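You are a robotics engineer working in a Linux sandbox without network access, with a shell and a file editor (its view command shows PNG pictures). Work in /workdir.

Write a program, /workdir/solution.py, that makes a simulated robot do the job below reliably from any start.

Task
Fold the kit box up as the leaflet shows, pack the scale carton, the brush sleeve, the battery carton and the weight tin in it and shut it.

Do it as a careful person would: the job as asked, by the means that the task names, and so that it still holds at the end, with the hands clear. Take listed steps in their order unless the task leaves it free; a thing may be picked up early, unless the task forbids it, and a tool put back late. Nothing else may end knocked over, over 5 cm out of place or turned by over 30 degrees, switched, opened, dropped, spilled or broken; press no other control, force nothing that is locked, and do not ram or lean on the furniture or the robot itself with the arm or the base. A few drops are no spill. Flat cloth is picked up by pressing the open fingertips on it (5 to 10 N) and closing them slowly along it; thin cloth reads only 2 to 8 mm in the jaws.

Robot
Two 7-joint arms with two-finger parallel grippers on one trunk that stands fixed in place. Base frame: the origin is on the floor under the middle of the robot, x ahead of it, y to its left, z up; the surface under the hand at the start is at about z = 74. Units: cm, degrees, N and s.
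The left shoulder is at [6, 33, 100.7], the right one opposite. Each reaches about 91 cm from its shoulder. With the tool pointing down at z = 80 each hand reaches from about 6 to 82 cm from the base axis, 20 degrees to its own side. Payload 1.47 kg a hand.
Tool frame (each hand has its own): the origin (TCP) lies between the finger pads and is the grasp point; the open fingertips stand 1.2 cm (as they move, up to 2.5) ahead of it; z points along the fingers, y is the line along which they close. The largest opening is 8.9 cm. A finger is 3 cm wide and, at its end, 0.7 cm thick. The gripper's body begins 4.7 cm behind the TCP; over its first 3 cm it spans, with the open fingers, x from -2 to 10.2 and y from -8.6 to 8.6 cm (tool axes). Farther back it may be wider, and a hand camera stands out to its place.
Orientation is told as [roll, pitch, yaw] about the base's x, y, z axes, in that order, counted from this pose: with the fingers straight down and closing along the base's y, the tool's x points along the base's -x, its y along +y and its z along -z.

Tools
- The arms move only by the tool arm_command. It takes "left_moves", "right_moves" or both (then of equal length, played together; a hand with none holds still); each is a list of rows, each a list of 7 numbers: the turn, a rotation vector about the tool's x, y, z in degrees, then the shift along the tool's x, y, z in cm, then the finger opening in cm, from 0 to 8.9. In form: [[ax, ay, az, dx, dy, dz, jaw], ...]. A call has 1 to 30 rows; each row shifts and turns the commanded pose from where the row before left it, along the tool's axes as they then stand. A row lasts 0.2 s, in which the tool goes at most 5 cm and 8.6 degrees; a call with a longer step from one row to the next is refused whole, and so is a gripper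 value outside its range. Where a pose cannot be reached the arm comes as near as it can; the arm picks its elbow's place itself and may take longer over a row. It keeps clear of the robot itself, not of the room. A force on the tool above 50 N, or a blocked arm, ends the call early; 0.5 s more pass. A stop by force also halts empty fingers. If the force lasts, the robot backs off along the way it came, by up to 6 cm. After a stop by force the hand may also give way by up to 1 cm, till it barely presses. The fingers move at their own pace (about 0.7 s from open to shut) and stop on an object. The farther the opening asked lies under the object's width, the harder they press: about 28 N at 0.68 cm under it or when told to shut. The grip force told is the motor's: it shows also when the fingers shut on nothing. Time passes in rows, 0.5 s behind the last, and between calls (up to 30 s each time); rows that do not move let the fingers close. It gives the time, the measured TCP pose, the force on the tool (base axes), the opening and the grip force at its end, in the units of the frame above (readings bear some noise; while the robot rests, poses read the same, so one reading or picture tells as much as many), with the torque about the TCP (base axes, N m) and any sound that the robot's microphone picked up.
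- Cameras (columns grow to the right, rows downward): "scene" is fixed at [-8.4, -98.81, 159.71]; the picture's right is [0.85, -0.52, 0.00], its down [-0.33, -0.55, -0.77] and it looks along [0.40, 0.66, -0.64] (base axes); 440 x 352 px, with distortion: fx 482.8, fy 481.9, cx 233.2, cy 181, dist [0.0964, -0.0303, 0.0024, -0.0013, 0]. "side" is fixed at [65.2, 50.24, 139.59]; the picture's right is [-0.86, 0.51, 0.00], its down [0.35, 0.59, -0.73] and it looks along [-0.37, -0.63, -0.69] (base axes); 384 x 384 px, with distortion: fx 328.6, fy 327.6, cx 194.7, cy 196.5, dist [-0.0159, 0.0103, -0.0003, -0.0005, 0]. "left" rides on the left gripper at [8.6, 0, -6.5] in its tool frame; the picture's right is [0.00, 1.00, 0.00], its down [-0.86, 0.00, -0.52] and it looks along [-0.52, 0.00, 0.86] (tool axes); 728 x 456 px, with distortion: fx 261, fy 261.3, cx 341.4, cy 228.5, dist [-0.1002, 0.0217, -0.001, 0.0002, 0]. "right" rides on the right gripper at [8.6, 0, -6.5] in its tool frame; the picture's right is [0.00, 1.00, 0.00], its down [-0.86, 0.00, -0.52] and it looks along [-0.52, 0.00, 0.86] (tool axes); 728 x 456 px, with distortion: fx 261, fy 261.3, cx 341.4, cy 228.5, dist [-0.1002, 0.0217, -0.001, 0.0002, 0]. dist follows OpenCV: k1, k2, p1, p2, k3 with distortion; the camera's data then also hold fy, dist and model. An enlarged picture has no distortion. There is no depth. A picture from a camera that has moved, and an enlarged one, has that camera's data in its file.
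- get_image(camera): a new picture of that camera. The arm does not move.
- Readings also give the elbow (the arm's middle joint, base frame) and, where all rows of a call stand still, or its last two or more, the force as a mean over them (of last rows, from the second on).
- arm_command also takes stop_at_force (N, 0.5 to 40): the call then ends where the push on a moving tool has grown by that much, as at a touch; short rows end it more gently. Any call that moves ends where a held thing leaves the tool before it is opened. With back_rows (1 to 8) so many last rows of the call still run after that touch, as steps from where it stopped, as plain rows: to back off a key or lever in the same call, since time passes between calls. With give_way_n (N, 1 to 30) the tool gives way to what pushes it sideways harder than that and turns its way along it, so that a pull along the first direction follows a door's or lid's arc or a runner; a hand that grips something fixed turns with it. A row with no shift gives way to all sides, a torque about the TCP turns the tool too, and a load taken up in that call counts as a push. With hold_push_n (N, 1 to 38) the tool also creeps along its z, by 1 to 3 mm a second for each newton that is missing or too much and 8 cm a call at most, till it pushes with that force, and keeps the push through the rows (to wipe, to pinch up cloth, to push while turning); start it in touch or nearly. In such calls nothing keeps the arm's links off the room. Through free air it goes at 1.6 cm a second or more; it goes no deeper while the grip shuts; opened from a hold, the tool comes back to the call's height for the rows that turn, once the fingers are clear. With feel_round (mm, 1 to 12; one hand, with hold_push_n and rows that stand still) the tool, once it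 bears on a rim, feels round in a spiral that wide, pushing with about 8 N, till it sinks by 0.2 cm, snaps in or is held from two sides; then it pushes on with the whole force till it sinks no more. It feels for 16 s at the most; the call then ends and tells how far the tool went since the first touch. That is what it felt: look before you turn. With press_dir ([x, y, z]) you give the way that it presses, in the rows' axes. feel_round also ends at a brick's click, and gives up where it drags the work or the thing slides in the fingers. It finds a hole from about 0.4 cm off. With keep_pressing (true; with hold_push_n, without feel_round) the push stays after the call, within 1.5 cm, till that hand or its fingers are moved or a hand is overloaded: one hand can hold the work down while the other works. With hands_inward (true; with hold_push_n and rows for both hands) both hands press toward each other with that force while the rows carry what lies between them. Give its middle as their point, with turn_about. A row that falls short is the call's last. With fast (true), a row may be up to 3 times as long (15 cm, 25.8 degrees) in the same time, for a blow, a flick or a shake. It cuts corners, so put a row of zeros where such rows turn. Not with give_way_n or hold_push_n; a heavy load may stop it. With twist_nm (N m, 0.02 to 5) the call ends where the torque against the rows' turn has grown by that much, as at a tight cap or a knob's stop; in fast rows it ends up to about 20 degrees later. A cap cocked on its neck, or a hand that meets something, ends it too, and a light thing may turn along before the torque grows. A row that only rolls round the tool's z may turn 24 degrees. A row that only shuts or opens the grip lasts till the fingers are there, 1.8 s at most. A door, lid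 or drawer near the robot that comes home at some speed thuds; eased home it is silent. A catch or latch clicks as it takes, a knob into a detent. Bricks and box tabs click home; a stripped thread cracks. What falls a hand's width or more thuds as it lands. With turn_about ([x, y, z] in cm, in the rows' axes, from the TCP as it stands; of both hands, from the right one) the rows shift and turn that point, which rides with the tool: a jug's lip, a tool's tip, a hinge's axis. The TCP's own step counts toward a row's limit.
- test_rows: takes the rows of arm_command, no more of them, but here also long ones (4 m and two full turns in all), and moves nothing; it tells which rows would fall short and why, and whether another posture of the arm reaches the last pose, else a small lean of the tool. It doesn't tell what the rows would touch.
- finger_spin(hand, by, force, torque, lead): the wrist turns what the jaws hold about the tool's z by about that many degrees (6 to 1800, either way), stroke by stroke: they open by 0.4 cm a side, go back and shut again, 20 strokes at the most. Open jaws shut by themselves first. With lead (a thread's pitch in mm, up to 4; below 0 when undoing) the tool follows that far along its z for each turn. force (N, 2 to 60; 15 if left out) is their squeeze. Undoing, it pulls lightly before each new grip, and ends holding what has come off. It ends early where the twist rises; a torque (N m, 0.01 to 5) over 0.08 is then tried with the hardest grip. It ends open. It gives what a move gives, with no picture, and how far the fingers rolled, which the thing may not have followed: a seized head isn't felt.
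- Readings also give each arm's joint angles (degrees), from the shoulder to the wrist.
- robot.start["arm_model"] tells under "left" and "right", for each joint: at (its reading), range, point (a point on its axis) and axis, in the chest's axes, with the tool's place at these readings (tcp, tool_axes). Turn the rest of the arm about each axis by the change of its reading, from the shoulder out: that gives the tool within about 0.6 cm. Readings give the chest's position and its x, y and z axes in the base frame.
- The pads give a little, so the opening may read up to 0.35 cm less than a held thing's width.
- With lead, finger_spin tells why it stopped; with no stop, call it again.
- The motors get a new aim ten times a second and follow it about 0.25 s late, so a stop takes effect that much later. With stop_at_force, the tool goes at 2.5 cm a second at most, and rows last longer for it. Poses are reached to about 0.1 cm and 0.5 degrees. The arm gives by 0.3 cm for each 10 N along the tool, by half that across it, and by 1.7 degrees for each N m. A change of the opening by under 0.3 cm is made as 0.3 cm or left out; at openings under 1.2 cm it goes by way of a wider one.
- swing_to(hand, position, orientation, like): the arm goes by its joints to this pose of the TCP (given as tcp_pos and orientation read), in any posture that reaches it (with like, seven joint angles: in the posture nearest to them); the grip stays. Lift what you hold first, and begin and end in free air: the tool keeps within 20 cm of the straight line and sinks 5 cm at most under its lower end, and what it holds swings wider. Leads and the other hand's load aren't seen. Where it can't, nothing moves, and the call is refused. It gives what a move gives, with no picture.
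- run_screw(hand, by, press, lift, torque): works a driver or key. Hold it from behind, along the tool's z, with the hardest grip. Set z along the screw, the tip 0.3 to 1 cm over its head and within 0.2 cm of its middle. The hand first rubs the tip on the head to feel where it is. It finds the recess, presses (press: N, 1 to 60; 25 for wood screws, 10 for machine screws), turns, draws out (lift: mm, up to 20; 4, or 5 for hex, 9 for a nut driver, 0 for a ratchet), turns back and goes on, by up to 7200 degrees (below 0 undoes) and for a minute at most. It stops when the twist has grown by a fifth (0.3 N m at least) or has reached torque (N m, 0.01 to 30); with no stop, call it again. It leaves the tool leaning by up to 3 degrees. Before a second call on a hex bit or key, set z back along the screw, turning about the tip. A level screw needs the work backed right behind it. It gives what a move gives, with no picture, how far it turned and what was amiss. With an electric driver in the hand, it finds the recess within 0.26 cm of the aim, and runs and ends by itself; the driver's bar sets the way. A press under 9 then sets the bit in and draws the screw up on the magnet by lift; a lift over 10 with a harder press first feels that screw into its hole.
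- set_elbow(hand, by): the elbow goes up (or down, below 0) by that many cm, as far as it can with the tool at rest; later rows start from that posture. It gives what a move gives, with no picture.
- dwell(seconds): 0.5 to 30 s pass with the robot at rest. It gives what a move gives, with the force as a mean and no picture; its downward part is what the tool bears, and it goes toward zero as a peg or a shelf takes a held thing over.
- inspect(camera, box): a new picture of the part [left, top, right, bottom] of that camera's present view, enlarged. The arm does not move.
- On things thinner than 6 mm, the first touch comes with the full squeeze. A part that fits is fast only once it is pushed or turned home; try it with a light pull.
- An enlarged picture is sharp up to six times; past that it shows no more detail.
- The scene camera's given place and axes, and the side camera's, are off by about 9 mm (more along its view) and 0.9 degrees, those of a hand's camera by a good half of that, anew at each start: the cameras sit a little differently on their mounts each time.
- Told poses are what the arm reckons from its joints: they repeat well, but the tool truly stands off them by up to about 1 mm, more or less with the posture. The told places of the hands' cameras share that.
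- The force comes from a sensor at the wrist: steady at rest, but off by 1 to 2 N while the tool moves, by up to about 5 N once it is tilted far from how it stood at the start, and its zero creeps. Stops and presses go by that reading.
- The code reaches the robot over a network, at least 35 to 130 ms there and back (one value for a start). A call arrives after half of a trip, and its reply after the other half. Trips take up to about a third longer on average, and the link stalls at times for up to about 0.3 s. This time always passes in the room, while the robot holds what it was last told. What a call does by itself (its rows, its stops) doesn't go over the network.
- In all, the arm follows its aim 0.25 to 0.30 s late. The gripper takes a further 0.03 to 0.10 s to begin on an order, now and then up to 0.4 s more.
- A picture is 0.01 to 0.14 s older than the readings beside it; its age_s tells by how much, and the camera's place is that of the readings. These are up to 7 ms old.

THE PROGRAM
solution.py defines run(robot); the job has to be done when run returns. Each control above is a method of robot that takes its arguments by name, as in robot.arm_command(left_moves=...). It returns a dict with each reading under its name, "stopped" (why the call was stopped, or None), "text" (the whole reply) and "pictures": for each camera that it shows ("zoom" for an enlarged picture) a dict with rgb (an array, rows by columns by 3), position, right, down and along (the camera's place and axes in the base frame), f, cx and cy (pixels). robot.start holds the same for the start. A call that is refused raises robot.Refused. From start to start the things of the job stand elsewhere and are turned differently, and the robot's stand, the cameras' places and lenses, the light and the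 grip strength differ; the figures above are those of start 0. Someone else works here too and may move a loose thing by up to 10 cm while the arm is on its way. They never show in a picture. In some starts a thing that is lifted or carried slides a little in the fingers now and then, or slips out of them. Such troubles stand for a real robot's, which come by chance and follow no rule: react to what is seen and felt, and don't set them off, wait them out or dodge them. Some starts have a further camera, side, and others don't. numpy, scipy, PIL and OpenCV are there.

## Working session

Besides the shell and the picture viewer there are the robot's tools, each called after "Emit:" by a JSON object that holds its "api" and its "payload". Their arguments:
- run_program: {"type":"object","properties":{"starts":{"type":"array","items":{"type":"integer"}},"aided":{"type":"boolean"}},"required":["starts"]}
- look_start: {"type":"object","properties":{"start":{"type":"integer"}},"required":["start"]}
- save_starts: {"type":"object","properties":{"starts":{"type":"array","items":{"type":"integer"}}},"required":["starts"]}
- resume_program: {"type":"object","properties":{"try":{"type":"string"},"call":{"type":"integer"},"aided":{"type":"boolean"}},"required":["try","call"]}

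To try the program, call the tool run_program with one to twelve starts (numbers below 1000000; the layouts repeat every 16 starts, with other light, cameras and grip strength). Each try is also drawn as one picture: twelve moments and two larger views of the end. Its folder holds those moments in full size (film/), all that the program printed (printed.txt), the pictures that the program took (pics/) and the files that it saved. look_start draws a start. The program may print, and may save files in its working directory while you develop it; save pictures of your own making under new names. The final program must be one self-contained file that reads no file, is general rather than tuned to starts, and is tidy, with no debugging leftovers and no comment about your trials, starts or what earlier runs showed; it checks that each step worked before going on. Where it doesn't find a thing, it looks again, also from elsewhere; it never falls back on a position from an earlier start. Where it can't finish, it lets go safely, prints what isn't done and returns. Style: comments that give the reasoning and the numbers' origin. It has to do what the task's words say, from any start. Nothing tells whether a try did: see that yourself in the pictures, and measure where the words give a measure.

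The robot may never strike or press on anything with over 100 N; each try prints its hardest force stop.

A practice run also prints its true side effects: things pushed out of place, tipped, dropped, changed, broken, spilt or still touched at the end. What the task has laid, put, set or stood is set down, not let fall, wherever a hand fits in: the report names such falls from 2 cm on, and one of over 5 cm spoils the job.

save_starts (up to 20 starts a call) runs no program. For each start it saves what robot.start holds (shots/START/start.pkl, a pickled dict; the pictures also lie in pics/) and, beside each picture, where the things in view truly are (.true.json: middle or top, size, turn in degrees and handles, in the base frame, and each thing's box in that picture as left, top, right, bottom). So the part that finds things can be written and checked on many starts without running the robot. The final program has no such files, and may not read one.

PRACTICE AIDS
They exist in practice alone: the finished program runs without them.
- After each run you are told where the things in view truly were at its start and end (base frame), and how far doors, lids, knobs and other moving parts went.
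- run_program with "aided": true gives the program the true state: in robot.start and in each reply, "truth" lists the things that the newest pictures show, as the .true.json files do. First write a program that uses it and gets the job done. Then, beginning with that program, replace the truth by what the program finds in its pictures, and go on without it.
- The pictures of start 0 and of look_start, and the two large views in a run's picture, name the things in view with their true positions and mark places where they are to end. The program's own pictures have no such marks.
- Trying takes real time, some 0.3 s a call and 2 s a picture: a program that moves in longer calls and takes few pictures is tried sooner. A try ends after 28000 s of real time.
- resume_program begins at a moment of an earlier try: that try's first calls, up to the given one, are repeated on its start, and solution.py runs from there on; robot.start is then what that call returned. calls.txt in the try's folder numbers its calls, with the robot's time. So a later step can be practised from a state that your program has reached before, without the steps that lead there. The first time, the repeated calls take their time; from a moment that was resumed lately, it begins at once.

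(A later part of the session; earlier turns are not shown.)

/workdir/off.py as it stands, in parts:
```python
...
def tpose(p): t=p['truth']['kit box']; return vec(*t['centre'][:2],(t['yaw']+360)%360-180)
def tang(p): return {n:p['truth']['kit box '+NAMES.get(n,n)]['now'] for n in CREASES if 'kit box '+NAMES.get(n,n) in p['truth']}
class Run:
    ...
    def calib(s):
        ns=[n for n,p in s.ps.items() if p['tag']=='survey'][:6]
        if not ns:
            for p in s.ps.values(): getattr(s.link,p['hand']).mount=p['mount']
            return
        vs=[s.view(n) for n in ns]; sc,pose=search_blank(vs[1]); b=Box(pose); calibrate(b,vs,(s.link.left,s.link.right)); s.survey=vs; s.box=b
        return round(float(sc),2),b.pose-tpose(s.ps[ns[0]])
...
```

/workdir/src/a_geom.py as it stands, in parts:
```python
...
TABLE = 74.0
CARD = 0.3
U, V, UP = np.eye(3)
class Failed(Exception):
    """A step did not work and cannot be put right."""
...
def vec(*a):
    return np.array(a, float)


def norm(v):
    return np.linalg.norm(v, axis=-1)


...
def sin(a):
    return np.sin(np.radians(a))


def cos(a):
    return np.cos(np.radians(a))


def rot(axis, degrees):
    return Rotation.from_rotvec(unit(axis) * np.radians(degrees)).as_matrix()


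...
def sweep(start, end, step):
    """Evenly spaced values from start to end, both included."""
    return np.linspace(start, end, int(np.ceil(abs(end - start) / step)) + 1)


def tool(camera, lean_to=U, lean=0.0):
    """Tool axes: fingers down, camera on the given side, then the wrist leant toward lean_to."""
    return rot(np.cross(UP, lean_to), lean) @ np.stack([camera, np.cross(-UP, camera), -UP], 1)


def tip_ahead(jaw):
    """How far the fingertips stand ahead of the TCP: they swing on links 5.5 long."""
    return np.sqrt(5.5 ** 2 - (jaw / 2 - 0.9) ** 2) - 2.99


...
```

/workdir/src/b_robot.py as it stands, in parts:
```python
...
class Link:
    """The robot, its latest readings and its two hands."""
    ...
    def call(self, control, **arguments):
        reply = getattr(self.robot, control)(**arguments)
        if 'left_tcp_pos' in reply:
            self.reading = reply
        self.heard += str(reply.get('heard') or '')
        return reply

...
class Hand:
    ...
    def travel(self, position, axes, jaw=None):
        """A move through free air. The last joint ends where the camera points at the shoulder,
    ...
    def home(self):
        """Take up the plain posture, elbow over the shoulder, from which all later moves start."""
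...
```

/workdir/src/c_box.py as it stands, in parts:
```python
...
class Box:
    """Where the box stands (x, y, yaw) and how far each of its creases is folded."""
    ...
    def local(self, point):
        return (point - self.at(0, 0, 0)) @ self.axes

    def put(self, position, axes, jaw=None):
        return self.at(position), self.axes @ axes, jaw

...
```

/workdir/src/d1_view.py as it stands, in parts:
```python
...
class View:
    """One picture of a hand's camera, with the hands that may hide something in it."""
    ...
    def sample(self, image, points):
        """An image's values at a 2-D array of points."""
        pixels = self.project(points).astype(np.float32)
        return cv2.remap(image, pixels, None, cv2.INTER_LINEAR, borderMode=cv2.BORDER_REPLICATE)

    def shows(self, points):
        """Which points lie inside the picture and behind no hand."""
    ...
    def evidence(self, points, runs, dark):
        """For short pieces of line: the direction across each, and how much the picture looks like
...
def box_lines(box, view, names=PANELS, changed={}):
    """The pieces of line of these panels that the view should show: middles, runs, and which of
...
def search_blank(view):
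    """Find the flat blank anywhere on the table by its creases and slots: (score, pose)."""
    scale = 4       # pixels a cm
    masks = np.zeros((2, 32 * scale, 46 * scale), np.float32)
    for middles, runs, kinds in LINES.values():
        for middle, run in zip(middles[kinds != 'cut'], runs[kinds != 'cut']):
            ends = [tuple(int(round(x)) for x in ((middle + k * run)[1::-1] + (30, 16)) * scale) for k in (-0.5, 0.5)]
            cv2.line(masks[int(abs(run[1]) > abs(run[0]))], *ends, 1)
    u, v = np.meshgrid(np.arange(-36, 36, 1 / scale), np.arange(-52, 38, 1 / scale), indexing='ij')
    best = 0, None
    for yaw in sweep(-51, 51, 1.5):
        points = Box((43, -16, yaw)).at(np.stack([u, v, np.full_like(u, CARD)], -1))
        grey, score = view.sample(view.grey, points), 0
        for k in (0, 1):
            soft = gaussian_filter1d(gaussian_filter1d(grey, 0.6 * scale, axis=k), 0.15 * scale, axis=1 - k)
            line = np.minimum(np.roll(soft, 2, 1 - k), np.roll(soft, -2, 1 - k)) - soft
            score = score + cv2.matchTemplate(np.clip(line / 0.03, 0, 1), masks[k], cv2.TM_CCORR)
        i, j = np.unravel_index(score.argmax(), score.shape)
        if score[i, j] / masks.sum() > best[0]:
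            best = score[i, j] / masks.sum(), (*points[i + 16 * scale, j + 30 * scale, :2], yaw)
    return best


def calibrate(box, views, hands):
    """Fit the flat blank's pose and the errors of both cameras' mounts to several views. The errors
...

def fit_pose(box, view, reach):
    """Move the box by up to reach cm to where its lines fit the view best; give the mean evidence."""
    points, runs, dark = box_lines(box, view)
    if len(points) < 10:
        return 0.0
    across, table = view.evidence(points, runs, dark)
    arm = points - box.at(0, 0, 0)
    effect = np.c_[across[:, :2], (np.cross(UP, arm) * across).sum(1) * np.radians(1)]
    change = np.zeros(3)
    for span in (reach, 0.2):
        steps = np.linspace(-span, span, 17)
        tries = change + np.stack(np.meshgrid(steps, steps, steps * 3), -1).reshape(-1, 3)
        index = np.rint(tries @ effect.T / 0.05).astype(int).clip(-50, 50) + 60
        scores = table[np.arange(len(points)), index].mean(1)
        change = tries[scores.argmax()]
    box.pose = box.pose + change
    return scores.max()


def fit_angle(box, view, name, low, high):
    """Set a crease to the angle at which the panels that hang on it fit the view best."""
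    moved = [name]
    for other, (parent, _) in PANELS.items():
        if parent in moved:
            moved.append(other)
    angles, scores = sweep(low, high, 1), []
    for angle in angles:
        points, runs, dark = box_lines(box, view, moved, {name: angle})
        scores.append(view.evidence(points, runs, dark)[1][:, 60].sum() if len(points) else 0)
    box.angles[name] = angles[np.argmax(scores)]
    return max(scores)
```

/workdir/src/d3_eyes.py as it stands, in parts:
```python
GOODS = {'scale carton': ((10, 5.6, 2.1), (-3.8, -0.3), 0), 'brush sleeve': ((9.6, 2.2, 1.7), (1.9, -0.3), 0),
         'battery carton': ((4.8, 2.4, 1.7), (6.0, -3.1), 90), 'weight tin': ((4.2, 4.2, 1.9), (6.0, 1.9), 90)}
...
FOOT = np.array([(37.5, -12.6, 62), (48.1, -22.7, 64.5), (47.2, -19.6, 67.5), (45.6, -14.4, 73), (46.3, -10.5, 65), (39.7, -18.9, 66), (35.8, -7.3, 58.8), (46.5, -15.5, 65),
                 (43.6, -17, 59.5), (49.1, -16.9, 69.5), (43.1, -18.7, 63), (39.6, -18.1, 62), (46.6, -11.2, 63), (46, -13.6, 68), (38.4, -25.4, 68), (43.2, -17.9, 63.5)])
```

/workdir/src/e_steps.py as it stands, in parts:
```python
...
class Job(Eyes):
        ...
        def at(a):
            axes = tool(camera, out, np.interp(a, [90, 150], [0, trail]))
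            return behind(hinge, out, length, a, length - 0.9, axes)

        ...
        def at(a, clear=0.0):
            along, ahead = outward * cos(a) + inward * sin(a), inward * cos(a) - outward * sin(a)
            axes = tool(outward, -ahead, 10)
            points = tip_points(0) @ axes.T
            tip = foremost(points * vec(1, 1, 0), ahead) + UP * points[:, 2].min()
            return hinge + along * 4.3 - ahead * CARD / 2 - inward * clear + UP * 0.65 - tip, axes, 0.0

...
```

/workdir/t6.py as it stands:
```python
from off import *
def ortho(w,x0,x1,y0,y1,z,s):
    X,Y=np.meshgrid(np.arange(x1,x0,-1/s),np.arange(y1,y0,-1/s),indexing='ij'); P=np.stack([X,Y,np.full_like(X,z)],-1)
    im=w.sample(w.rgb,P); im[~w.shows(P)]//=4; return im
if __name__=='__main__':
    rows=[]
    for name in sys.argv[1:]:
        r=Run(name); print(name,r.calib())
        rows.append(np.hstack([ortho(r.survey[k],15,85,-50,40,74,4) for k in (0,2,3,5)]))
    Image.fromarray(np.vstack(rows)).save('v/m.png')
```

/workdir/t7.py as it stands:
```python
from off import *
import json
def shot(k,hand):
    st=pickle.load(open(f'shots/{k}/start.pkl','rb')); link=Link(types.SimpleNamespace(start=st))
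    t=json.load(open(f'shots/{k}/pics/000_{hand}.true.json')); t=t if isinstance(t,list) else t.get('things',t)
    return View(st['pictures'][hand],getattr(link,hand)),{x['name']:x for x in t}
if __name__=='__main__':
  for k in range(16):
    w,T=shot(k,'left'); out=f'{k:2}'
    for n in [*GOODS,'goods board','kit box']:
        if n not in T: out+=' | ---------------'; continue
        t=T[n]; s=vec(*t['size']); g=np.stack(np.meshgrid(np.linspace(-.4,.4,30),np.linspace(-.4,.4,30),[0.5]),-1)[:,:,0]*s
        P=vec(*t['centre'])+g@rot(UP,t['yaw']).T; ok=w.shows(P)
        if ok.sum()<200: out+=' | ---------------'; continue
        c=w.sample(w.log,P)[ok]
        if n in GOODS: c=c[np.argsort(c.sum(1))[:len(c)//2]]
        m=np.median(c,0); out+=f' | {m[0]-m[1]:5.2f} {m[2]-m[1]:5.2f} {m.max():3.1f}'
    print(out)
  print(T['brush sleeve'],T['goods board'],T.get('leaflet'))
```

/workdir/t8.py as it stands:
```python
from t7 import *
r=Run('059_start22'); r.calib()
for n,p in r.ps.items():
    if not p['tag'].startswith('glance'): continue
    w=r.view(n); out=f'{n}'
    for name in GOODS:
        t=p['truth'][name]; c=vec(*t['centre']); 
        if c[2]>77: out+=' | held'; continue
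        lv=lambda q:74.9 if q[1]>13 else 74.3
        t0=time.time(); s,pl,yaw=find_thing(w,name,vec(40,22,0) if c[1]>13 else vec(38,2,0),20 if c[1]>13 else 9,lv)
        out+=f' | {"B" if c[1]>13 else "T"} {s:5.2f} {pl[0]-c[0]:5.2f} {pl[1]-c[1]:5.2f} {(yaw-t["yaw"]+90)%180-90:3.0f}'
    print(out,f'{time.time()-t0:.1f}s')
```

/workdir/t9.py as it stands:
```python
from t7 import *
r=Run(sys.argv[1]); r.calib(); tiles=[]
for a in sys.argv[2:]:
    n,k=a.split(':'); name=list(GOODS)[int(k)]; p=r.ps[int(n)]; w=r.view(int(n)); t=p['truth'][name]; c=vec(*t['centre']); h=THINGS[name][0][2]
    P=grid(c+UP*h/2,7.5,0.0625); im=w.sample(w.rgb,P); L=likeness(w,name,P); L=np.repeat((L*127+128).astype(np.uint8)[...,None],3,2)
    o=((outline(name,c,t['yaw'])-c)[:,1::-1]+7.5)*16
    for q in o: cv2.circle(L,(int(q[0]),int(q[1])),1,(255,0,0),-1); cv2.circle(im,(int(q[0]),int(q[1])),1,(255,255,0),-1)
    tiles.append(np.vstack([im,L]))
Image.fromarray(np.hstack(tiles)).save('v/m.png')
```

View /workdir/v/m.png

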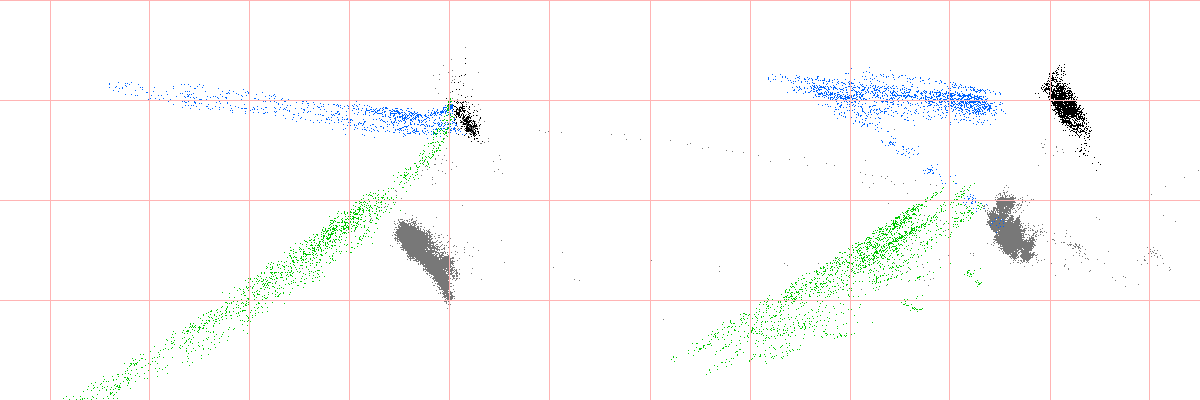

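```bash
cd /workdir && cat > src/d2_things.py <<'E'
# ---------------------------------------------------------------------- seeing the other things

SIZES = {'scale carton': (10.0, 5.6, 2.1), 'brush sleeve': (9.6, 2.2, 1.7),
         'battery carton': (4.8, 2.4, 1.7), 'weight tin': (4.2, 4.2, 1.9), 'board': (29.0, 17.0, 0.9)}
# Colours as log(red / green), log(blue / green), read from pictures. The scale carton is dark grey.
COLOURS = {'brush sleeve': vec(-0.45, 0.02), 'battery carton': vec(-0.55, -0.46),
           'weight tin': vec(0.85, -0.14), 'board': vec(-0.08, -0.28), 'card or table': vec(0.27, -0.36)}


def grid(middle, reach, step):
    """A level square of points."""
    count = int(reach / step)
    x, y = np.meshgrid(*[np.arange(-count, count + 1) * step] * 2, indexing='ij')
    return middle + np.stack([x, y, 0 * x], -1)


def rectangle(length, width):
    """Points round a rectangle, a centimetre apart at most."""
    corners = np.array([(1, 1, 0), (1, -1, 0), (-1, -1, 0), (-1, 1, 0)]) * (length, width, 0) / 2
    return np.array([a + (b - a) * t for a, b in zip(corners, np.roll(corners, 1, 0))
                     for t in sweep(0, 1, 1 / norm(b - a))])


def outline(name, place, yaw):
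    """Points round a thing's foot."""
    length, width, _ = SIZES[name]
    if name == 'weight tin':
        return place + np.array([rot(UP, a) @ U for a in range(0, 360, 20)]) * width / 2
    return place + rectangle(length, width) @ rot(UP, yaw).T


def likeness(view, name, points):
    """How much the picture looks like a thing at these points: 1 for its colour, -1 for any other.
    White print and glare may be anything, and so may what is hidden."""
    log = cv2.GaussianBlur(view.sample(view.log, points), (0, 0), 0.7)
    colour = log[..., ::2] - log[..., 1:2]
    misfits, depths = {'grey': norm(colour)}, {}
    for other, typical in COLOURS.items():
        # Shadow deepens a colour, and gloss pales that of the goods.
        palest = 0.2 if other == name != 'board' else 0.7
        depths[other] = np.clip(colour @ typical / (typical @ typical), palest, 1.5)
        misfits[other] = norm(colour - depths[other][..., None] * typical)
    share = dict(zip(misfits, softmax(-np.array([*misfits.values()]) / 0.04, axis=0)))
    white = share['grey'] * expit((log.mean(-1) - 4.9) / 0.1)
    if name == 'scale carton':
        own, sure = share['grey'] - white, 1
    elif name == 'board':
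        own, sure = share[name] + share['brush sleeve'] + share['battery carton'], 1
    else:
        own, sure = share[name], np.minimum(depths[name] / 0.6, 1)
    return (own * sure + 0.2 * white - (1 - own - white)) * view.shows(points)


def find_thing(view, name, middle, reach, level):
    """Look for a thing around a point: (score, place of its foot, yaw). The score is how much its
    outline has its colour, less how much the surroundings do. level tells the ground's height."""
    length, width, height = SIZES[name]
    step, size = width / 12, length / 2 + width
    points = grid(vec(*middle[:2], level(middle) + height * 0.7), reach + size, step)
    like = likeness(view, name, points).astype(np.float32)
    patch, best = grid(np.zeros(3), size, step), (-np.inf,)
    for yaw in range(0, 180, 6):
        beyond = (np.abs(patch @ rot(UP, yaw))[..., :2] - (length / 2, width / 2)).max(-1) / width
        inside, ring = [(mask / mask.sum()).astype(np.float32)
                        for mask in (beyond < 0, (beyond > 0.2) & (beyond < 0.5))]
        score = cv2.filter2D(like, -1, inside) - cv2.filter2D(np.maximum(like, 0), -1, ring)
        score[norm(points[..., :2] - middle[:2]) > reach] = -np.inf
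        best = max(best, (score.max(), *points.reshape(-1, 3)[score.argmax(), :2], yaw))

    # The side faces show too, so fit the whole body's outline as the camera sees it.
    start, foot = vec(*best[1:]), level(vec(*best[1:3], 0))
    points = grid(vec(*start[:2], foot + height), size, step / 2)
    like = likeness(view, name, points)

    def beyond_outline(change):
        x, y, yaw = start + change
        top = outline(name, vec(x, y, foot + height), yaw)
        bottom = view.eye + (top - UP * height - view.eye) * (1 - height / (view.eye[2] - foot))
        planes = np.unique(ConvexHull(np.vstack([top, bottom])[:, :2]).equations.round(3), axis=0)
        return (points[..., :2] @ planes[:, :2].T + planes[:, 2]).max(-1)

    fit = minimize(lambda change: -(like * expit(-4 * beyond_outline(change) / step)).sum(), np.zeros(3),
                   method='Nelder-Mead', bounds=[(-1.2, 1.2), (-1.2, 1.2), (-12, 12)],
                   options=dict(initial_simplex=np.diag([0.4, 0.4, 4, 0])[:, :3], xatol=0.03, fatol=1))
    beyond = beyond_outline(fit.x) / step
    score = like[beyond < 0].mean() - np.maximum(like, 0)[(beyond > 1.5) & (beyond < 4)].mean()
    x, y, yaw = start + fit.x
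    return score, vec(x, y, foot), yaw


def find_leaflet(views):
    """The foot of the leaflet's stand, where brown table ends and white paper begins, as
    (contrast, x at y = 0, slope)."""
    x, y = np.meshgrid(np.arange(48, 90, 0.25), np.arange(-35, 15), indexing='ij')
    best = (0, np.inf, 0)
    for slope in sweep(-0.3, 0.3, 0.02):
        points = np.stack([x + slope * y, y, np.full_like(x, TABLE)], -1)
        total = 0
        for view in views:
            log = view.sample(view.log, points)
            step = gaussian_filter1d(log[..., 2] - log[..., 0], 2.5, axis=0, order=1) * 6
            total = total + np.clip(step, -0.3, 0.3) * view.shows(points)
        profile = total.mean(1) / len(views)
        best = max(best, (profile.max(), x[profile.argmax(), 0], slope))
    return best


E
sed -i 's/THINGS\[name\]\[0\]/SIZES[name]/' t9.py
python3 t8.py | cut -c1-125 | head -22; cat > t11.py <<'E'
from t7 import *
from src_foot import FOOT
for k in range(16):
    w,T=shot(k,'left'); w2,T2=shot(k,'right'); T={**T2,**T}; out=f'{k:2}'
    for name in [*GOODS,'board']:
        t=T.get(name if name!='board' else 'goods board')
        if not t: out+=' | -'; continue
        c=vec(*t['centre']); s,pl,yaw=find_thing(w,name,vec(45,17,0),20,lambda q:74.9-0.9*(name=='board'))
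        out+=f' | {s:5.2f} {pl[0]-c[0]:4.1f} {pl[1]-c[1]:4.1f}'+(f' {(yaw-t["yaw"]+90*(name!="board"))%180-90:2.0f}' if name!='weight tin' else '')
    c,x,sl=find_leaflet([w,w2]); print(out,f'| {c:.2f} {x-10*sl:.1f} {sl:.2f} ({FOOT[k][2]})')
E
(echo "import numpy as np"; grep -A1 '^FOOT' src/d3_eyes.py) > src_foot.py; python3 t11.py
```

```text
442 | B  0.65  0.45 -0.15   0 | B  0.69  0.23 -0.01  -0 | B  0.81  0.13 -0.04  -1 | B  0.81  0.05 -0.13 -86 0.2s
445 | B  0.40  0.20 -0.13  -0 | B  0.65  0.09 -0.09  -0 | B  0.78  0.04 -0.10  -1 | B  0.78 -0.01 -0.16 -88 0.2s
447 | B  0.59  0.19 -0.25  -1 | B  0.43  0.13 -0.17   1 | B  0.75 -0.02 -0.09  11 | B  0.08 -0.30 -0.25  38 0.1s
452 | held | B  0.57  0.15 -0.17  -0 | B  0.77  0.05 -0.13  -1 | B  0.75 -0.02 -0.18 -89 0.2s
455 | held | B  0.00  7.70 12.98  32 | B  0.00 14.10 -1.20  44 | B  0.00 26.85  8.50  44 0.1s
465 | T  0.32  0.06 -0.95  -3 | B  0.68  0.25 -0.00  -0 | B  0.80  0.13 -0.01  -1 | B  0.80  0.07 -0.12 -89 0.2s
468 | T  0.04 -2.91 -2.15 -87 | B  0.40  0.22 -0.09  -0 | B  0.78  0.04 -0.13  -1 | B  0.78  0.01 -0.22 -88 0.2s
470 | T -0.08 -5.53 -5.20  24 | B  0.50  0.22 -0.17  -0 | B  0.70  0.07 -0.19   0 | B  0.77 -0.01 -0.24 -86 0.2s
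475 | T  0.06 -3.30 -2.25 -79 | held | B  0.82  0.06 -0.09  -1 | B  0.75  0.03 -0.20 -87 0.2s
478 | T  0.51  0.11 -0.46   0 | held | B  0.00 -4.50 -1.20  86 | B -0.00  2.43 -6.05 -10 0.1s
488 | T  0.34  0.18 -0.78  -3 | T  0.39  0.05 -0.07   0 | B  0.81  0.12 -0.01  -1 | B  0.80  0.06 -0.14 -86 0.2s
491 | T -0.16  3.41 -1.70 -85 | T  0.15  0.94 -0.01  -8 | B  0.23  0.17 -0.04  -1 | B  0.79  0.11 -0.23 -86 0.2s
493 | T  0.00 11.41  5.65  28 | T  0.00  4.15  8.73  24 | B  0.26  0.18 -0.11   0 | B  0.45  0.11 -0.43 -84 0.2s
498 | T -0.06  3.97 -1.93  79 | T  0.00  3.22  2.85  18 | held | B  0.80  0.12 -0.23 -86 0.2s
501 | T  0.00 -4.03  3.22  80 | T -0.00 -3.96  1.80 -78 | held | B  0.55 -0.14 -0.11 -85 0.2s
511 | T  0.33  0.22 -0.31  -3 | T  0.36  0.12 -0.16   0 | T  0.21  0.17 -0.38   6 | B  0.81  0.11 -0.15 -85 0.2s
514 | T  0.21  3.01 -2.20  87 | T  0.00 -1.22  2.67   6 | T  0.00 -6.30  8.10 -52 | B  0.51  0.20 -0.22 -88 0.2s
516 | T  0.00  8.32  5.07  58 | T  0.00  1.48  5.78  66 | T  0.00 -0.50  5.10  30 | B  0.73  0.22 -0.30 -87 0.2s
524 | T  0.33  0.17 -0.72  -3 | T  0.40  0.08 -0.07   0 | T  0.30  0.12 -0.32   6 | B  0.82 -0.00 -0.14 -86 0.1s
527 | T  0.19  3.07 -2.26  85 | T  0.00  3.23 -0.50  66 | T  0.00  0.30  0.10 -78 | B  0.54  0.15 -0.21 -86 0.2s
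529 | T  0.00  7.63  5.53  57 | T  0.00  2.12  1.93  39 | T  0.00  1.90 -0.90  12 | B  0.73  0.16 -0.29 -86 0.2s
534 | T  0.02  3.28 -2.25  82 | T  0.00  3.22  0.47  60 | T  0.00  0.50 -1.90 -12 | held 0.1s
 0 |  0.73 -0.1  0.5  0 |  0.87 -0.3  0.5 -1 |  0.92 -0.3  0.5 -1 |  0.47 -0.4  0.5 |  0.64 -0.7  0.5 -0 | 0.26 62.5 -0.02 (62.0)
 1 |  0.40 -0.7  0.1 -1 |  0.69 -0.6  0.0 -0 |  0.83 -0.7 -0.1  0 |  0.83 -0.6 -0.2 |  0.57 -1.1 -0.1  0 | 0.25 64.5 0.00 (64.5)
 2 |  0.52  0.5 -1.5  2 |  0.79  0.2 -1.4  0 |  0.84  0.0 -1.3 -0 |  0.49 -0.1 -1.4 |  0.60 -5.5 -1.1 -0 | 0.16 68.7 0.06 (67.5)
 3 |  0.69 -0.6 -0.7 -0 |  0.90 -0.3 -0.8 -0 |  0.97 -0.0 -1.0 -1 |  0.98  0.5 -0.9 |  0.65 -0.7 -0.7 -0 | 0.21 73.8 0.00 (73.0)
 4 |  0.46  0.0  0.3 -1 |  0.87  0.1  0.2 -0 |  0.94  0.2  0.2  1 |  0.90  0.2  0.3 | - | 0.22 65.2 0.00 (65.0)
 5 |  0.61  0.5 -0.1 -0 |  0.85  0.3 -0.0  0 |  0.96  0.2 -0.1  0 |  0.98  0.1  0.0 |  0.62 -0.1 -0.0 -0 | 0.22 67.0 0.10 (66.0)
 6 |  0.65  0.0  0.2 -1 |  0.85 -0.3  0.3 -0 |  0.43 -0.4  0.5  1 |  0.34 -0.6  0.4 |  0.63 -0.6  0.3 -1 | 0.19 60.1 -0.04 (58.8)
 7 |  0.72 -0.3  0.7  0 |  0.91 -0.3  0.6 -0 |  0.95 -0.3  0.7 -0 |  0.54 -0.3  0.6 | - | 0.23 66.2 0.08 (65.0)
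 8 |  0.65 -0.5 -0.7  1 |  0.90 -0.5 -0.7  0 |  0.96 -0.5 -0.6 -0 |  0.93 -0.4 -0.6 |  0.59 -5.2 -0.9  0 | 0.23 60.2 0.08 (59.5)
 9 |  0.50  0.7 -0.1  1 |  0.90  0.5 -0.1 -0 |  0.96  0.5  0.0 -0 |  0.88  0.4 -0.0 |  0.66  0.1 -0.2 -1 | 0.16 70.8 0.04 (69.5)
10 |  0.51  0.7 -0.1 -0 |  0.84  0.6 -0.2  1 |  0.95  0.6 -0.2  1 |  0.98  0.5 -0.2 |  0.62  0.3 -0.1  1 | 0.25 63.8 0.02 (63.0)
11 |  0.61  0.3 -0.3  3 |  0.88  0.1 -0.5  1 |  0.96  0.0 -0.5  1 |  0.96  0.0 -0.5 |  0.61 -0.3 -0.6  1 | 0.21 67.3 0.12 (62.0)
12 |  0.64 -0.1  0.6  0 |  0.91 -0.0  0.5  1 |  0.95 -0.0  0.4  2 |  0.97 -0.1  0.4 | - | 0.25 64.5 -0.10 (63.0)
13 |  0.48  0.6  0.0  2 |  0.76  0.5 -0.0  1 |  0.87  0.6  0.0  1 |  0.49  0.7 -0.0 |  0.57  0.3  0.0  0 | 0.26 68.0 0.02 (68.0)
14 |  0.62 -0.1 -0.8 -0 |  0.84 -0.1 -0.8  0 |  0.92 -0.2 -0.7  1 |  0.79 -0.1 -0.8 |  0.60 -0.4 -0.7  0 | 0.19 68.0 0.00 (68.0)
15 |  0.45 -0.8 -0.3  0 |  0.79 -0.8 -0.3 -1 |  0.93 -0.7 -0.2 -0 |  0.96 -0.7 -0.3 |  0.62 -1.0 -0.3 -1 | 0.21 63.6 0.14 (63.5)
```

```bash
cd /workdir && cat > t12.py <<'E'
from t7 import *
from t6 import ortho
ims=[]
for k in (11,2,9):
    w,T=shot(k,'left'); w2,T2=shot(k,'right'); c,x,sl=find_leaflet([w,w2]); print(T2.get('leaflet'))
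    for v in (w,w2):
        im=ortho(v,45,90,-40,20,74,4)
        for y in range(-35,15,3): cv2.circle(im,(int((20-y)*4),int((90-x-sl*y)*4)),1,(0,0,255),-1)
        ims.append(im)
Image.fromarray(np.hstack(ims)).save('v/m.png')
E
python3 t12.py
```

```text
None
None
None
```

View /workdir/v/m.png

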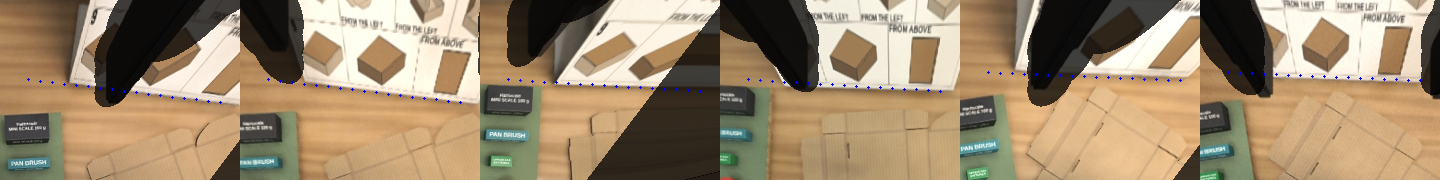

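```bash
cd /workdir && python3 - <<'E'
s=open('src/d2_things.py').read()
s=s.replace('''        own, sure = share[name] + share['brush sleeve'] + share['battery carton'], 1
''','''        own = 1 - share['card or table'] - white
        sure = 1 - share['grey'] - share['weight tin']
''')
open('src/d2_things.py','w').write(s)
E
python3 t11.py | cut -d'|' -f6 | tr '\n' '|'; cat > t13.py <<'E'
from off import *
rng=np.random.default_rng(0)
r=Run(sys.argv[1]); r.calib()
for n,p in r.ps.items():
    if not (p['tag'].startswith('look') or n in(455,478,501,537)): continue
    if n in (52,65,99,113,125,137,148,151,161,197,210,296,308,322,334,346,372,384,462,485): continue
    w=r.view(n); b=Box(tpose(p)+rng.uniform(-1,1,3)*[.8,.8,2]); b.angles.update(tang(p))
    if n>425 and n<560: b.angles.update({'back wall':32,'lid':8,'flap':71})
    if n>560: b.angles.update({'back wall':88,'lid':92})
    t0=time.time(); s=fit_pose(b,w,1.5); dt=time.time()-t0; N=len(box_lines(b,w)[0]); e=b.pose-tpose(p); wrong=[]
    for d in [(0,3),(0,-3),(0,5.5),(0,-5.5),(3,0),(-3,0),(5.5,0),(-5.5,0),(4,4),(-4,4),(4,-4),(-7,-7),(0,9),(0,-9)]:
        b.pose=tpose(p)+[*d,0]; wrong.append(fit_pose(b,w,1.5))
    print(n,p['hand'][0],N,f'{s:.2f} wrong {max(wrong):.2f} {np.median(wrong):.2f}',e,f'{dt:.2f}s')
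E
python3 t13.py 059_start22
```

```text
  0.78 -0.5  0.5 -0 |  0.70 -1.0 -0.1  0 |  0.72 -0.2 -1.3  0 |  0.79 -0.6 -0.7 -0 | - |  0.77  0.1 -0.1 -0 |  0.76 -0.5  0.4 -0 | - |  0.74 -1.1 -0.7  0 |  0.79  0.3 -0.1 -0 |  0.76  0.4 -0.1  1 |  0.77 -0.1 -0.5  1 | - |  0.69  0.4  0.0  0 |  0.74 -0.4 -0.7  0 |  0.75 -0.9 -0.3 -1 |39 r 139 0.32 wrong 0.16 0.10 [ 0.03 -0.07 -0.41] 0.04s
75 r 107 0.34 wrong 0.21 0.11 [ 0.06 -0.2  -0.45] 0.02s
87 r 133 0.34 wrong 0.19 0.11 [ 0.1  -0.2  -0.31] 0.03s
110 r 104 0.34 wrong 0.18 0.11 [ 0.02 -0.22 -0.23] 0.02s
164 r 101 0.29 wrong 0.17 0.10 [-0.04 -0.13 -0.06] 0.02s
174 r 98 0.29 wrong 0.16 0.09 [-0.01 -0.12 -0.1 ] 0.02s
187 l 112 0.24 wrong 0.13 0.08 [ 0.05 -0.15  0.29] 0.03s
200 l 108 0.26 wrong 0.12 0.07 [ 0.12 -0.2   0.18] 0.02s
222 l 109 0.25 wrong 0.16 0.07 [-0.17 -0.16 -0.49] 0.02s
234 l 107 0.23 wrong 0.10 0.07 [-0.14 -0.19 -0.15] 0.02s
249 l 98 0.25 wrong 0.10 0.06 [ 0.   -0.15 -0.41] 0.02s
276 l 117 0.23 wrong 0.14 0.09 [ 0.03 -0.26 -0.27] 0.02s
284 r 64 0.30 wrong 0.15 0.10 [ 0.   -0.24  0.27] 0.01s
319 r 62 0.30 wrong 0.16 0.12 [ 0.08 -0.24  0.19] 0.01s
357 r 57 0.30 wrong 0.15 0.09 [ 0.15 -0.12 -0.02] 0.01s
360 r 55 0.33 wrong 0.21 0.09 [ 0.21 -0.25 -0.44] 0.01s
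395 r 52 0.28 wrong 0.18 0.09 [ 0.3  -0.14 -0.84] 0.01s
403 l 119 0.21 wrong 0.12 0.08 [ 0.2  -0.17 -0.72] 0.02s
411 r 108 0.29 wrong 0.17 0.08 [ 0.14 -0.21 -0.91] 0.02s
431 r 138 0.23 wrong 0.14 0.06 [ 0.07 -0.14 -0.44] 0.02s
439 l 104 0.20 wrong 0.10 0.06 [ 0.2  -0.11 -1.  ] 0.02s
455 l 80 0.14 wrong 0.12 0.08 [ 0.15 -0.13 -0.77] 0.01s
478 l 67 0.21 wrong 0.13 0.10 [ 0.18 -0.26 -0.39] 0.01s
501 l 82 0.25 wrong 0.15 0.09 [-0.07 -0.24 -0.95] 0.01s
508 l 104 0.22 wrong 0.13 0.07 [ 0.19 -0.24 -0.53] 0.02s
537 l 80 0.24 wrong 0.11 0.06 [-0.09 -0.32 -0.83] 0.01s
544 l 115 0.19 wrong 0.13 0.08 [ 0.18 -0.18 -0.81] 0.02s
552 r 133 0.23 wrong 0.15 0.07 [ 0.1  -0.17 -0.92] 0.02s
572 r 58 0.16 wrong 0.15 0.09 [ 0.14  1.01 -0.73] 0.01s
575 r 61 0.22 wrong 0.17 0.11 [ 0.07 -0.   -0.32] 0.01s
```

```bash
cd /workdir && df -h . | tail -1 && cp -r src src_059 && cat > src/d3_eyes.py <<'E'
class Eyes:
    """What the robot knows of the table, and the looks that keep it up to date."""

    def __init__(self, robot):
        self.link = Link(robot)
        self.left, self.right = self.link.left, self.link.right
        self.box = self.board = self.leaflet = None

    def view(self, hand):
        return View(self.link.call('get_image', camera=hand.name)['pictures'][hand.name], hand)

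    def survey(self):
        """Find the blank, the board and the leaflet, and learn how the cameras sit."""
        hands = self.right, self.left
        for hand in hands:
            hand.home()
        for shift in (vec(0, 0, 0), vec(-4, -4, 0), vec(3, 4, 0)):
            views = []
            for hand, y in zip(hands, (-18, -2)):
                outward = V * hand.side
                for place, camera in ((vec(42, y, 104) - 6 * outward, -outward), (vec(50, y, 104), U),
                                      (vec(42, y, 104) + 6 * outward, outward)):
                    hand.travel(place + shift, tool(camera))
                    views.append(self.view(hand))
                hand.travel(vec(44, 29 * hand.side - 5, 104) + shift, tool(outward))
            score, pose = max(search_blank(view) for view in views[1:3])
            if score < 0.33:    # chance reaches 0.25
                continue
            self.box = Box(pose)
            calibrate(self.box, views, hands)
            agreeing = sum(fit_pose(Box(self.box.pose), view, 0.2) > 0.15 for view in views)
            contrast, *self.leaflet = find_leaflet(views[0:6:2] + views[3:6:2])
            score, *self.board = find_thing(self.view(self.left), 'board', vec(46, 16, 0), 16, lambda _: TABLE)
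            if agreeing >= 5 and contrast > 0.05 and score > 0.4:
                return
        raise Failed('the blank, the board and the leaflet are not all to be seen')

    def board_edge(self, x):
        """How near the board comes to a box that stands at this x."""
        points = outline('board', *self.board)
        away = np.abs(points[:, 0] - x)
        return points[away < away.min() + 8, 1].min()

    def level(self, point):
        """The height of the ground at a point: the box's floor, the board or the table."""
        place, yaw = self.board
        if (np.abs(self.box.local(point)[:2]) < (9.65, 7.65)).all():
            return TABLE + CARD
        on_board = (np.abs((point - place) @ rot(UP, yaw))[:2] < vec(*SIZES['board'][:2]) / 2).all()
        return TABLE + on_board * SIZES['board'][2]

    def track(self, view):
        """Bring the box's pose up to date; tell whether the view shows the box. A fit that is only
        fair may rest on a few of its lines, so then try wherever someone may have pushed it."""
        box, start = self.box, self.box.pose.copy()
        score = fit_pose(box, view, 1.5)
        if score < 0.22:
            near, fits = box.pose, []
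            for shift in grid(np.zeros(3), 10, 2.5).reshape(-1, 3):
                box.pose = start + shift
                fits.append((fit_pose(box, view, 1.5, turn=12), *box.pose))
            box.pose = vec(*max(fits)[1:])
            far = fit_pose(box, view, 1.0)
            score, box.pose = (far, box.pose) if far > score + 0.04 else (score, near)
        if score < 0.1:
            box.pose = start
        return score >= 0.1

    def look(self, hand, place, camera, scan={}):
        """Find the box from a place over it, and measure creases between two limits each."""
        for shift in (vec(0, 0, 0), vec(0, 0, 6), vec(-4, 4 * hand.side, 8)):
            hand.travel(*self.box.put(vec(*place) + shift, tool(camera)))
            view = self.view(hand)
            if self.track(view):
                for name, limits in scan.items():
                    fit_angle(self.box, view, name, *limits)
                return view
        raise Failed('the box is not to be seen')

    def find_good(self, name):
        """Look for a good in the box, then on and around the board: (view, place, yaw)."""
        view = self.look(self.left, (0, -3, 22), V)
        score, place, yaw = find_thing(view, name, self.box.at(0, 0, 0), 10, self.level)
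        for offset, camera, reach in (((0, -1, 22), V, 17), ((0, -4, 24), U, 20), ((0, 8, 30), V, 30), (None,) * 3):
            if score > 0.3:
                return view, place, yaw
            if offset is None:
                raise Failed(f'the {name} is not to be seen')
            self.left.travel(self.board[0] + offset, tool(camera), 8.9)
            view = self.view(self.left)
            score, *board = find_thing(view, 'board', self.board[0], 11, lambda _: TABLE)
            if score > 0.5:
                self.board = board
            score, place, yaw = find_thing(view, name, self.board[0], reach, self.level)


E
python3 - <<'E'
s=open('/workdir/src/d1_view.py').read()
old=s[s.index('def fit_pose'):s.index('def fit_angle')]
new='''def fit_pose(box, view, reach, turn=None):
    """Move the box by up to reach cm to where its lines fit the view best; give the evidence per
    piece of line, a little less where few are seen."""
    points, runs, dark = box_lines(box, view)
    if len(points) < 10:
        return 0.0
    across, table = view.evidence(points, runs, dark)
    arm = points - box.at(0, 0, 0)
    effect = np.c_[across[:, :2], (np.cross(UP, arm) * across).sum(1) * np.radians(1)]
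    change = np.zeros(3)
    for span, angle in ((reach, turn or 3 * reach), (0.2, 0.8)):
        steps = np.linspace(-1, 1, 17)
        tries = change + np.stack(np.meshgrid(steps, steps, steps), -1).reshape(-1, 3) * (span, span, angle)
        index = np.rint(tries @ effect.T / 0.05).astype(int).clip(-50, 50) + 60
        scores = table[np.arange(len(points)), index].sum(1) / (len(points) + 10)
        change = tries[scores.argmax()]
    box.pose = box.pose + change
    return scores.max()


'''
s=s.replace(old,new).replace('    best = 0, None\n','    best = 0, (0, 0, 0)\n')
open('/workdir/src/d1_view.py','w').write(s)
E
cat > t14.py <<'E'
from off import *
GOODS=list(SIZES)[:4]
r=Run('059_start22'); r.calib()
print(find_leaflet(r.survey[0:6:2]+r.survey[3:6:2]),[round(fit_pose(Box(r.box.pose),w,0.2),2) for w in r.survey],[search_blank(w) for w in r.survey[1:3]])
for n,k in ((452,0),(455,0),(475,1),(478,1),(498,2),(501,2),(534,3),(537,3)):
    p=r.ps[n]; w=r.view(n); name=GOODS[k]; t=p['truth'][name]; c=vec(*t['centre']); tcp=r.link.left.pose[0]
    s,pl,yaw=find_thing(w,name,tcp,4,lambda q:tcp[2]-0.8-tip_ahead(SIZES[name][1]))
    print(n,f'{s:.2f}',pl-c+UP*SIZES[name][2]/2,round((yaw-t['yaw']+90)%180-90))
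e=Eyes.__new__(Eyes); rng=np.random.default_rng(1)
for n,p in r.ps.items():
    if n not in (39,75,187,276,284,403,439,455,478,501,537,544,552): continue
    w=r.view(n); out=f'{n}'
    for k in range(4):
        a=rng.uniform(0,6.3); d=vec(np.cos(a),np.sin(a),0)*rng.uniform(2,10)*(k>0)+vec(0,0,rng.uniform(-12,12)*(k>0))
        e.box=Box(tpose(p)+d); e.box.angles.update(tang(p))
        if n>425: e.box.angles.update({'back wall':32,'lid':8,'flap':71})
        t0=time.time(); ok=e.track(w); out+=f' {int(ok)} {np.round(e.box.pose-tpose(p),1)}'
    print(out,f'{time.time()-t0:.1f}s')
E
python3 t14.py
```

```text
/dev/vda        252G  2.1G   80G   3% /
(np.float32(0.16875437), np.float64(59.5), np.float64(-0.06)) [np.float32(0.33), np.float32(0.33), np.float32(0.29), np.float32(0.29), np.float32(0.28), np.float32(0.28)] [(np.float32(0.65641683), (np.float64(35.824426922448275), np.float64(-7.335494762612534), np.float64(-13.5))), (np.float32(0.63310814), (np.float64(35.824426922448275), np.float64(-7.335494762612534), np.float64(-13.5)))]
452 0.61 [ 0.14 -0.28 -0.  ] 0
455 0.49 [ 0.3  -0.37 -0.1 ] 2
475 0.36 [ 0.21 -0.27 -0.11] 0
478 0.31 [ 0.18 -0.31 -0.13] 1
498 0.07 [ 1.12  0.14 -0.  ] 32
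501 0.64 [-0.27 -0.07  0.03] -1
534 0.80 [ 0.12 -0.31  0.01] -87
537 0.86 [-0.23 -0.08 -0.01] 3
39 1 [ 0.1 -0.1 -0.6] 1 [ 0.1 -0.1 -0.6] 1 [ 0.1 -0.1 -0.6] 1 [ 0.1 -0.1 -0.6] 2.2s
75 1 [ 0.1 -0.2 -0.7] 1 [ 0.1 -0.2 -0.5] 1 [ 0.1 -0.2 -0.5] 1 [ 0.  -0.2 -0.6] 1.3s
187 1 [ 0.  -0.2  0.2] 1 [ 0.  -0.1  0.4] 1 [ 0.1 -0.2  0.2] 1 [ 0.1 -0.1  0.4] 1.4s
276 1 [-0.  -0.3 -0.1] 1 [ 0.1 -0.3 -0.3] 1 [ 0.  -0.3 -0.1] 1 [ 0.  -0.3 -0.1] 1.9s
284 1 [ 0.  -0.2  0. ] 1 [ 0.1 -0.2 -0.1] 1 [ 0.  -0.2  0.1] 1 [ 0.  -0.2  0. ] 1.3s
403 1 [ 0.2 -0.1 -0.7] 1 [ 0.2 -0.1 -0.7] 1 [ 0.1 -0.2 -0.4] 1 [ 0.2 -0.1 -0.6] 1.3s
439 1 [ 0.1 -0.1 -0.6] 1 [ 0.2 -0.2 -0.6] 1 [ 0.2 -0.2 -0.7] 1 [ 0.1 -0.1 -0.4] 1.3s
455 1 [ 0.2 -0.3 -0.8] 1 [ 0.3 -0.3 -0.3] 1 [ 0.2  7.7 -1.7] 1 [ 0.1 -0.1 -0.8] 1.0s
478 1 [ 0.2 -0.1 -0.8] 1 [ 0.2 -0.1 -0.9] 1 [ 0.2 -0.1 -1. ] 1 [ 0.1 -0.  -0.6] 0.9s
501 1 [-0.1 -0.2 -0.8] 1 [-0.1 -0.3 -0.8] 1 [-0.1 -0.2 -1.1] 1 [-0.1 -0.2 -0.7] 1.0s
537 1 [-0.1 -0.3 -0.6] 1 [-0.1 -0.4 -0.8] 1 [-0.1 -0.3 -1. ] 1 [-0.1 -0.3 -1.2] 1.3s
544 1 [ 0.1 -0.2 -0.6] 0 [ 0.5 -6.8 10. ] 1 [ 0.2 -0.2 -0.7] 1 [ 0.1 -0.2 -0.6] 1.6s
552 1 [ 0.1 -0.2 -0.9] 1 [ 0.1 -0.2 -0.9] 1 [ 0.1 -0.2 -1. ] 1 [ 0.1 -0.2 -0.9] 1.8s
```

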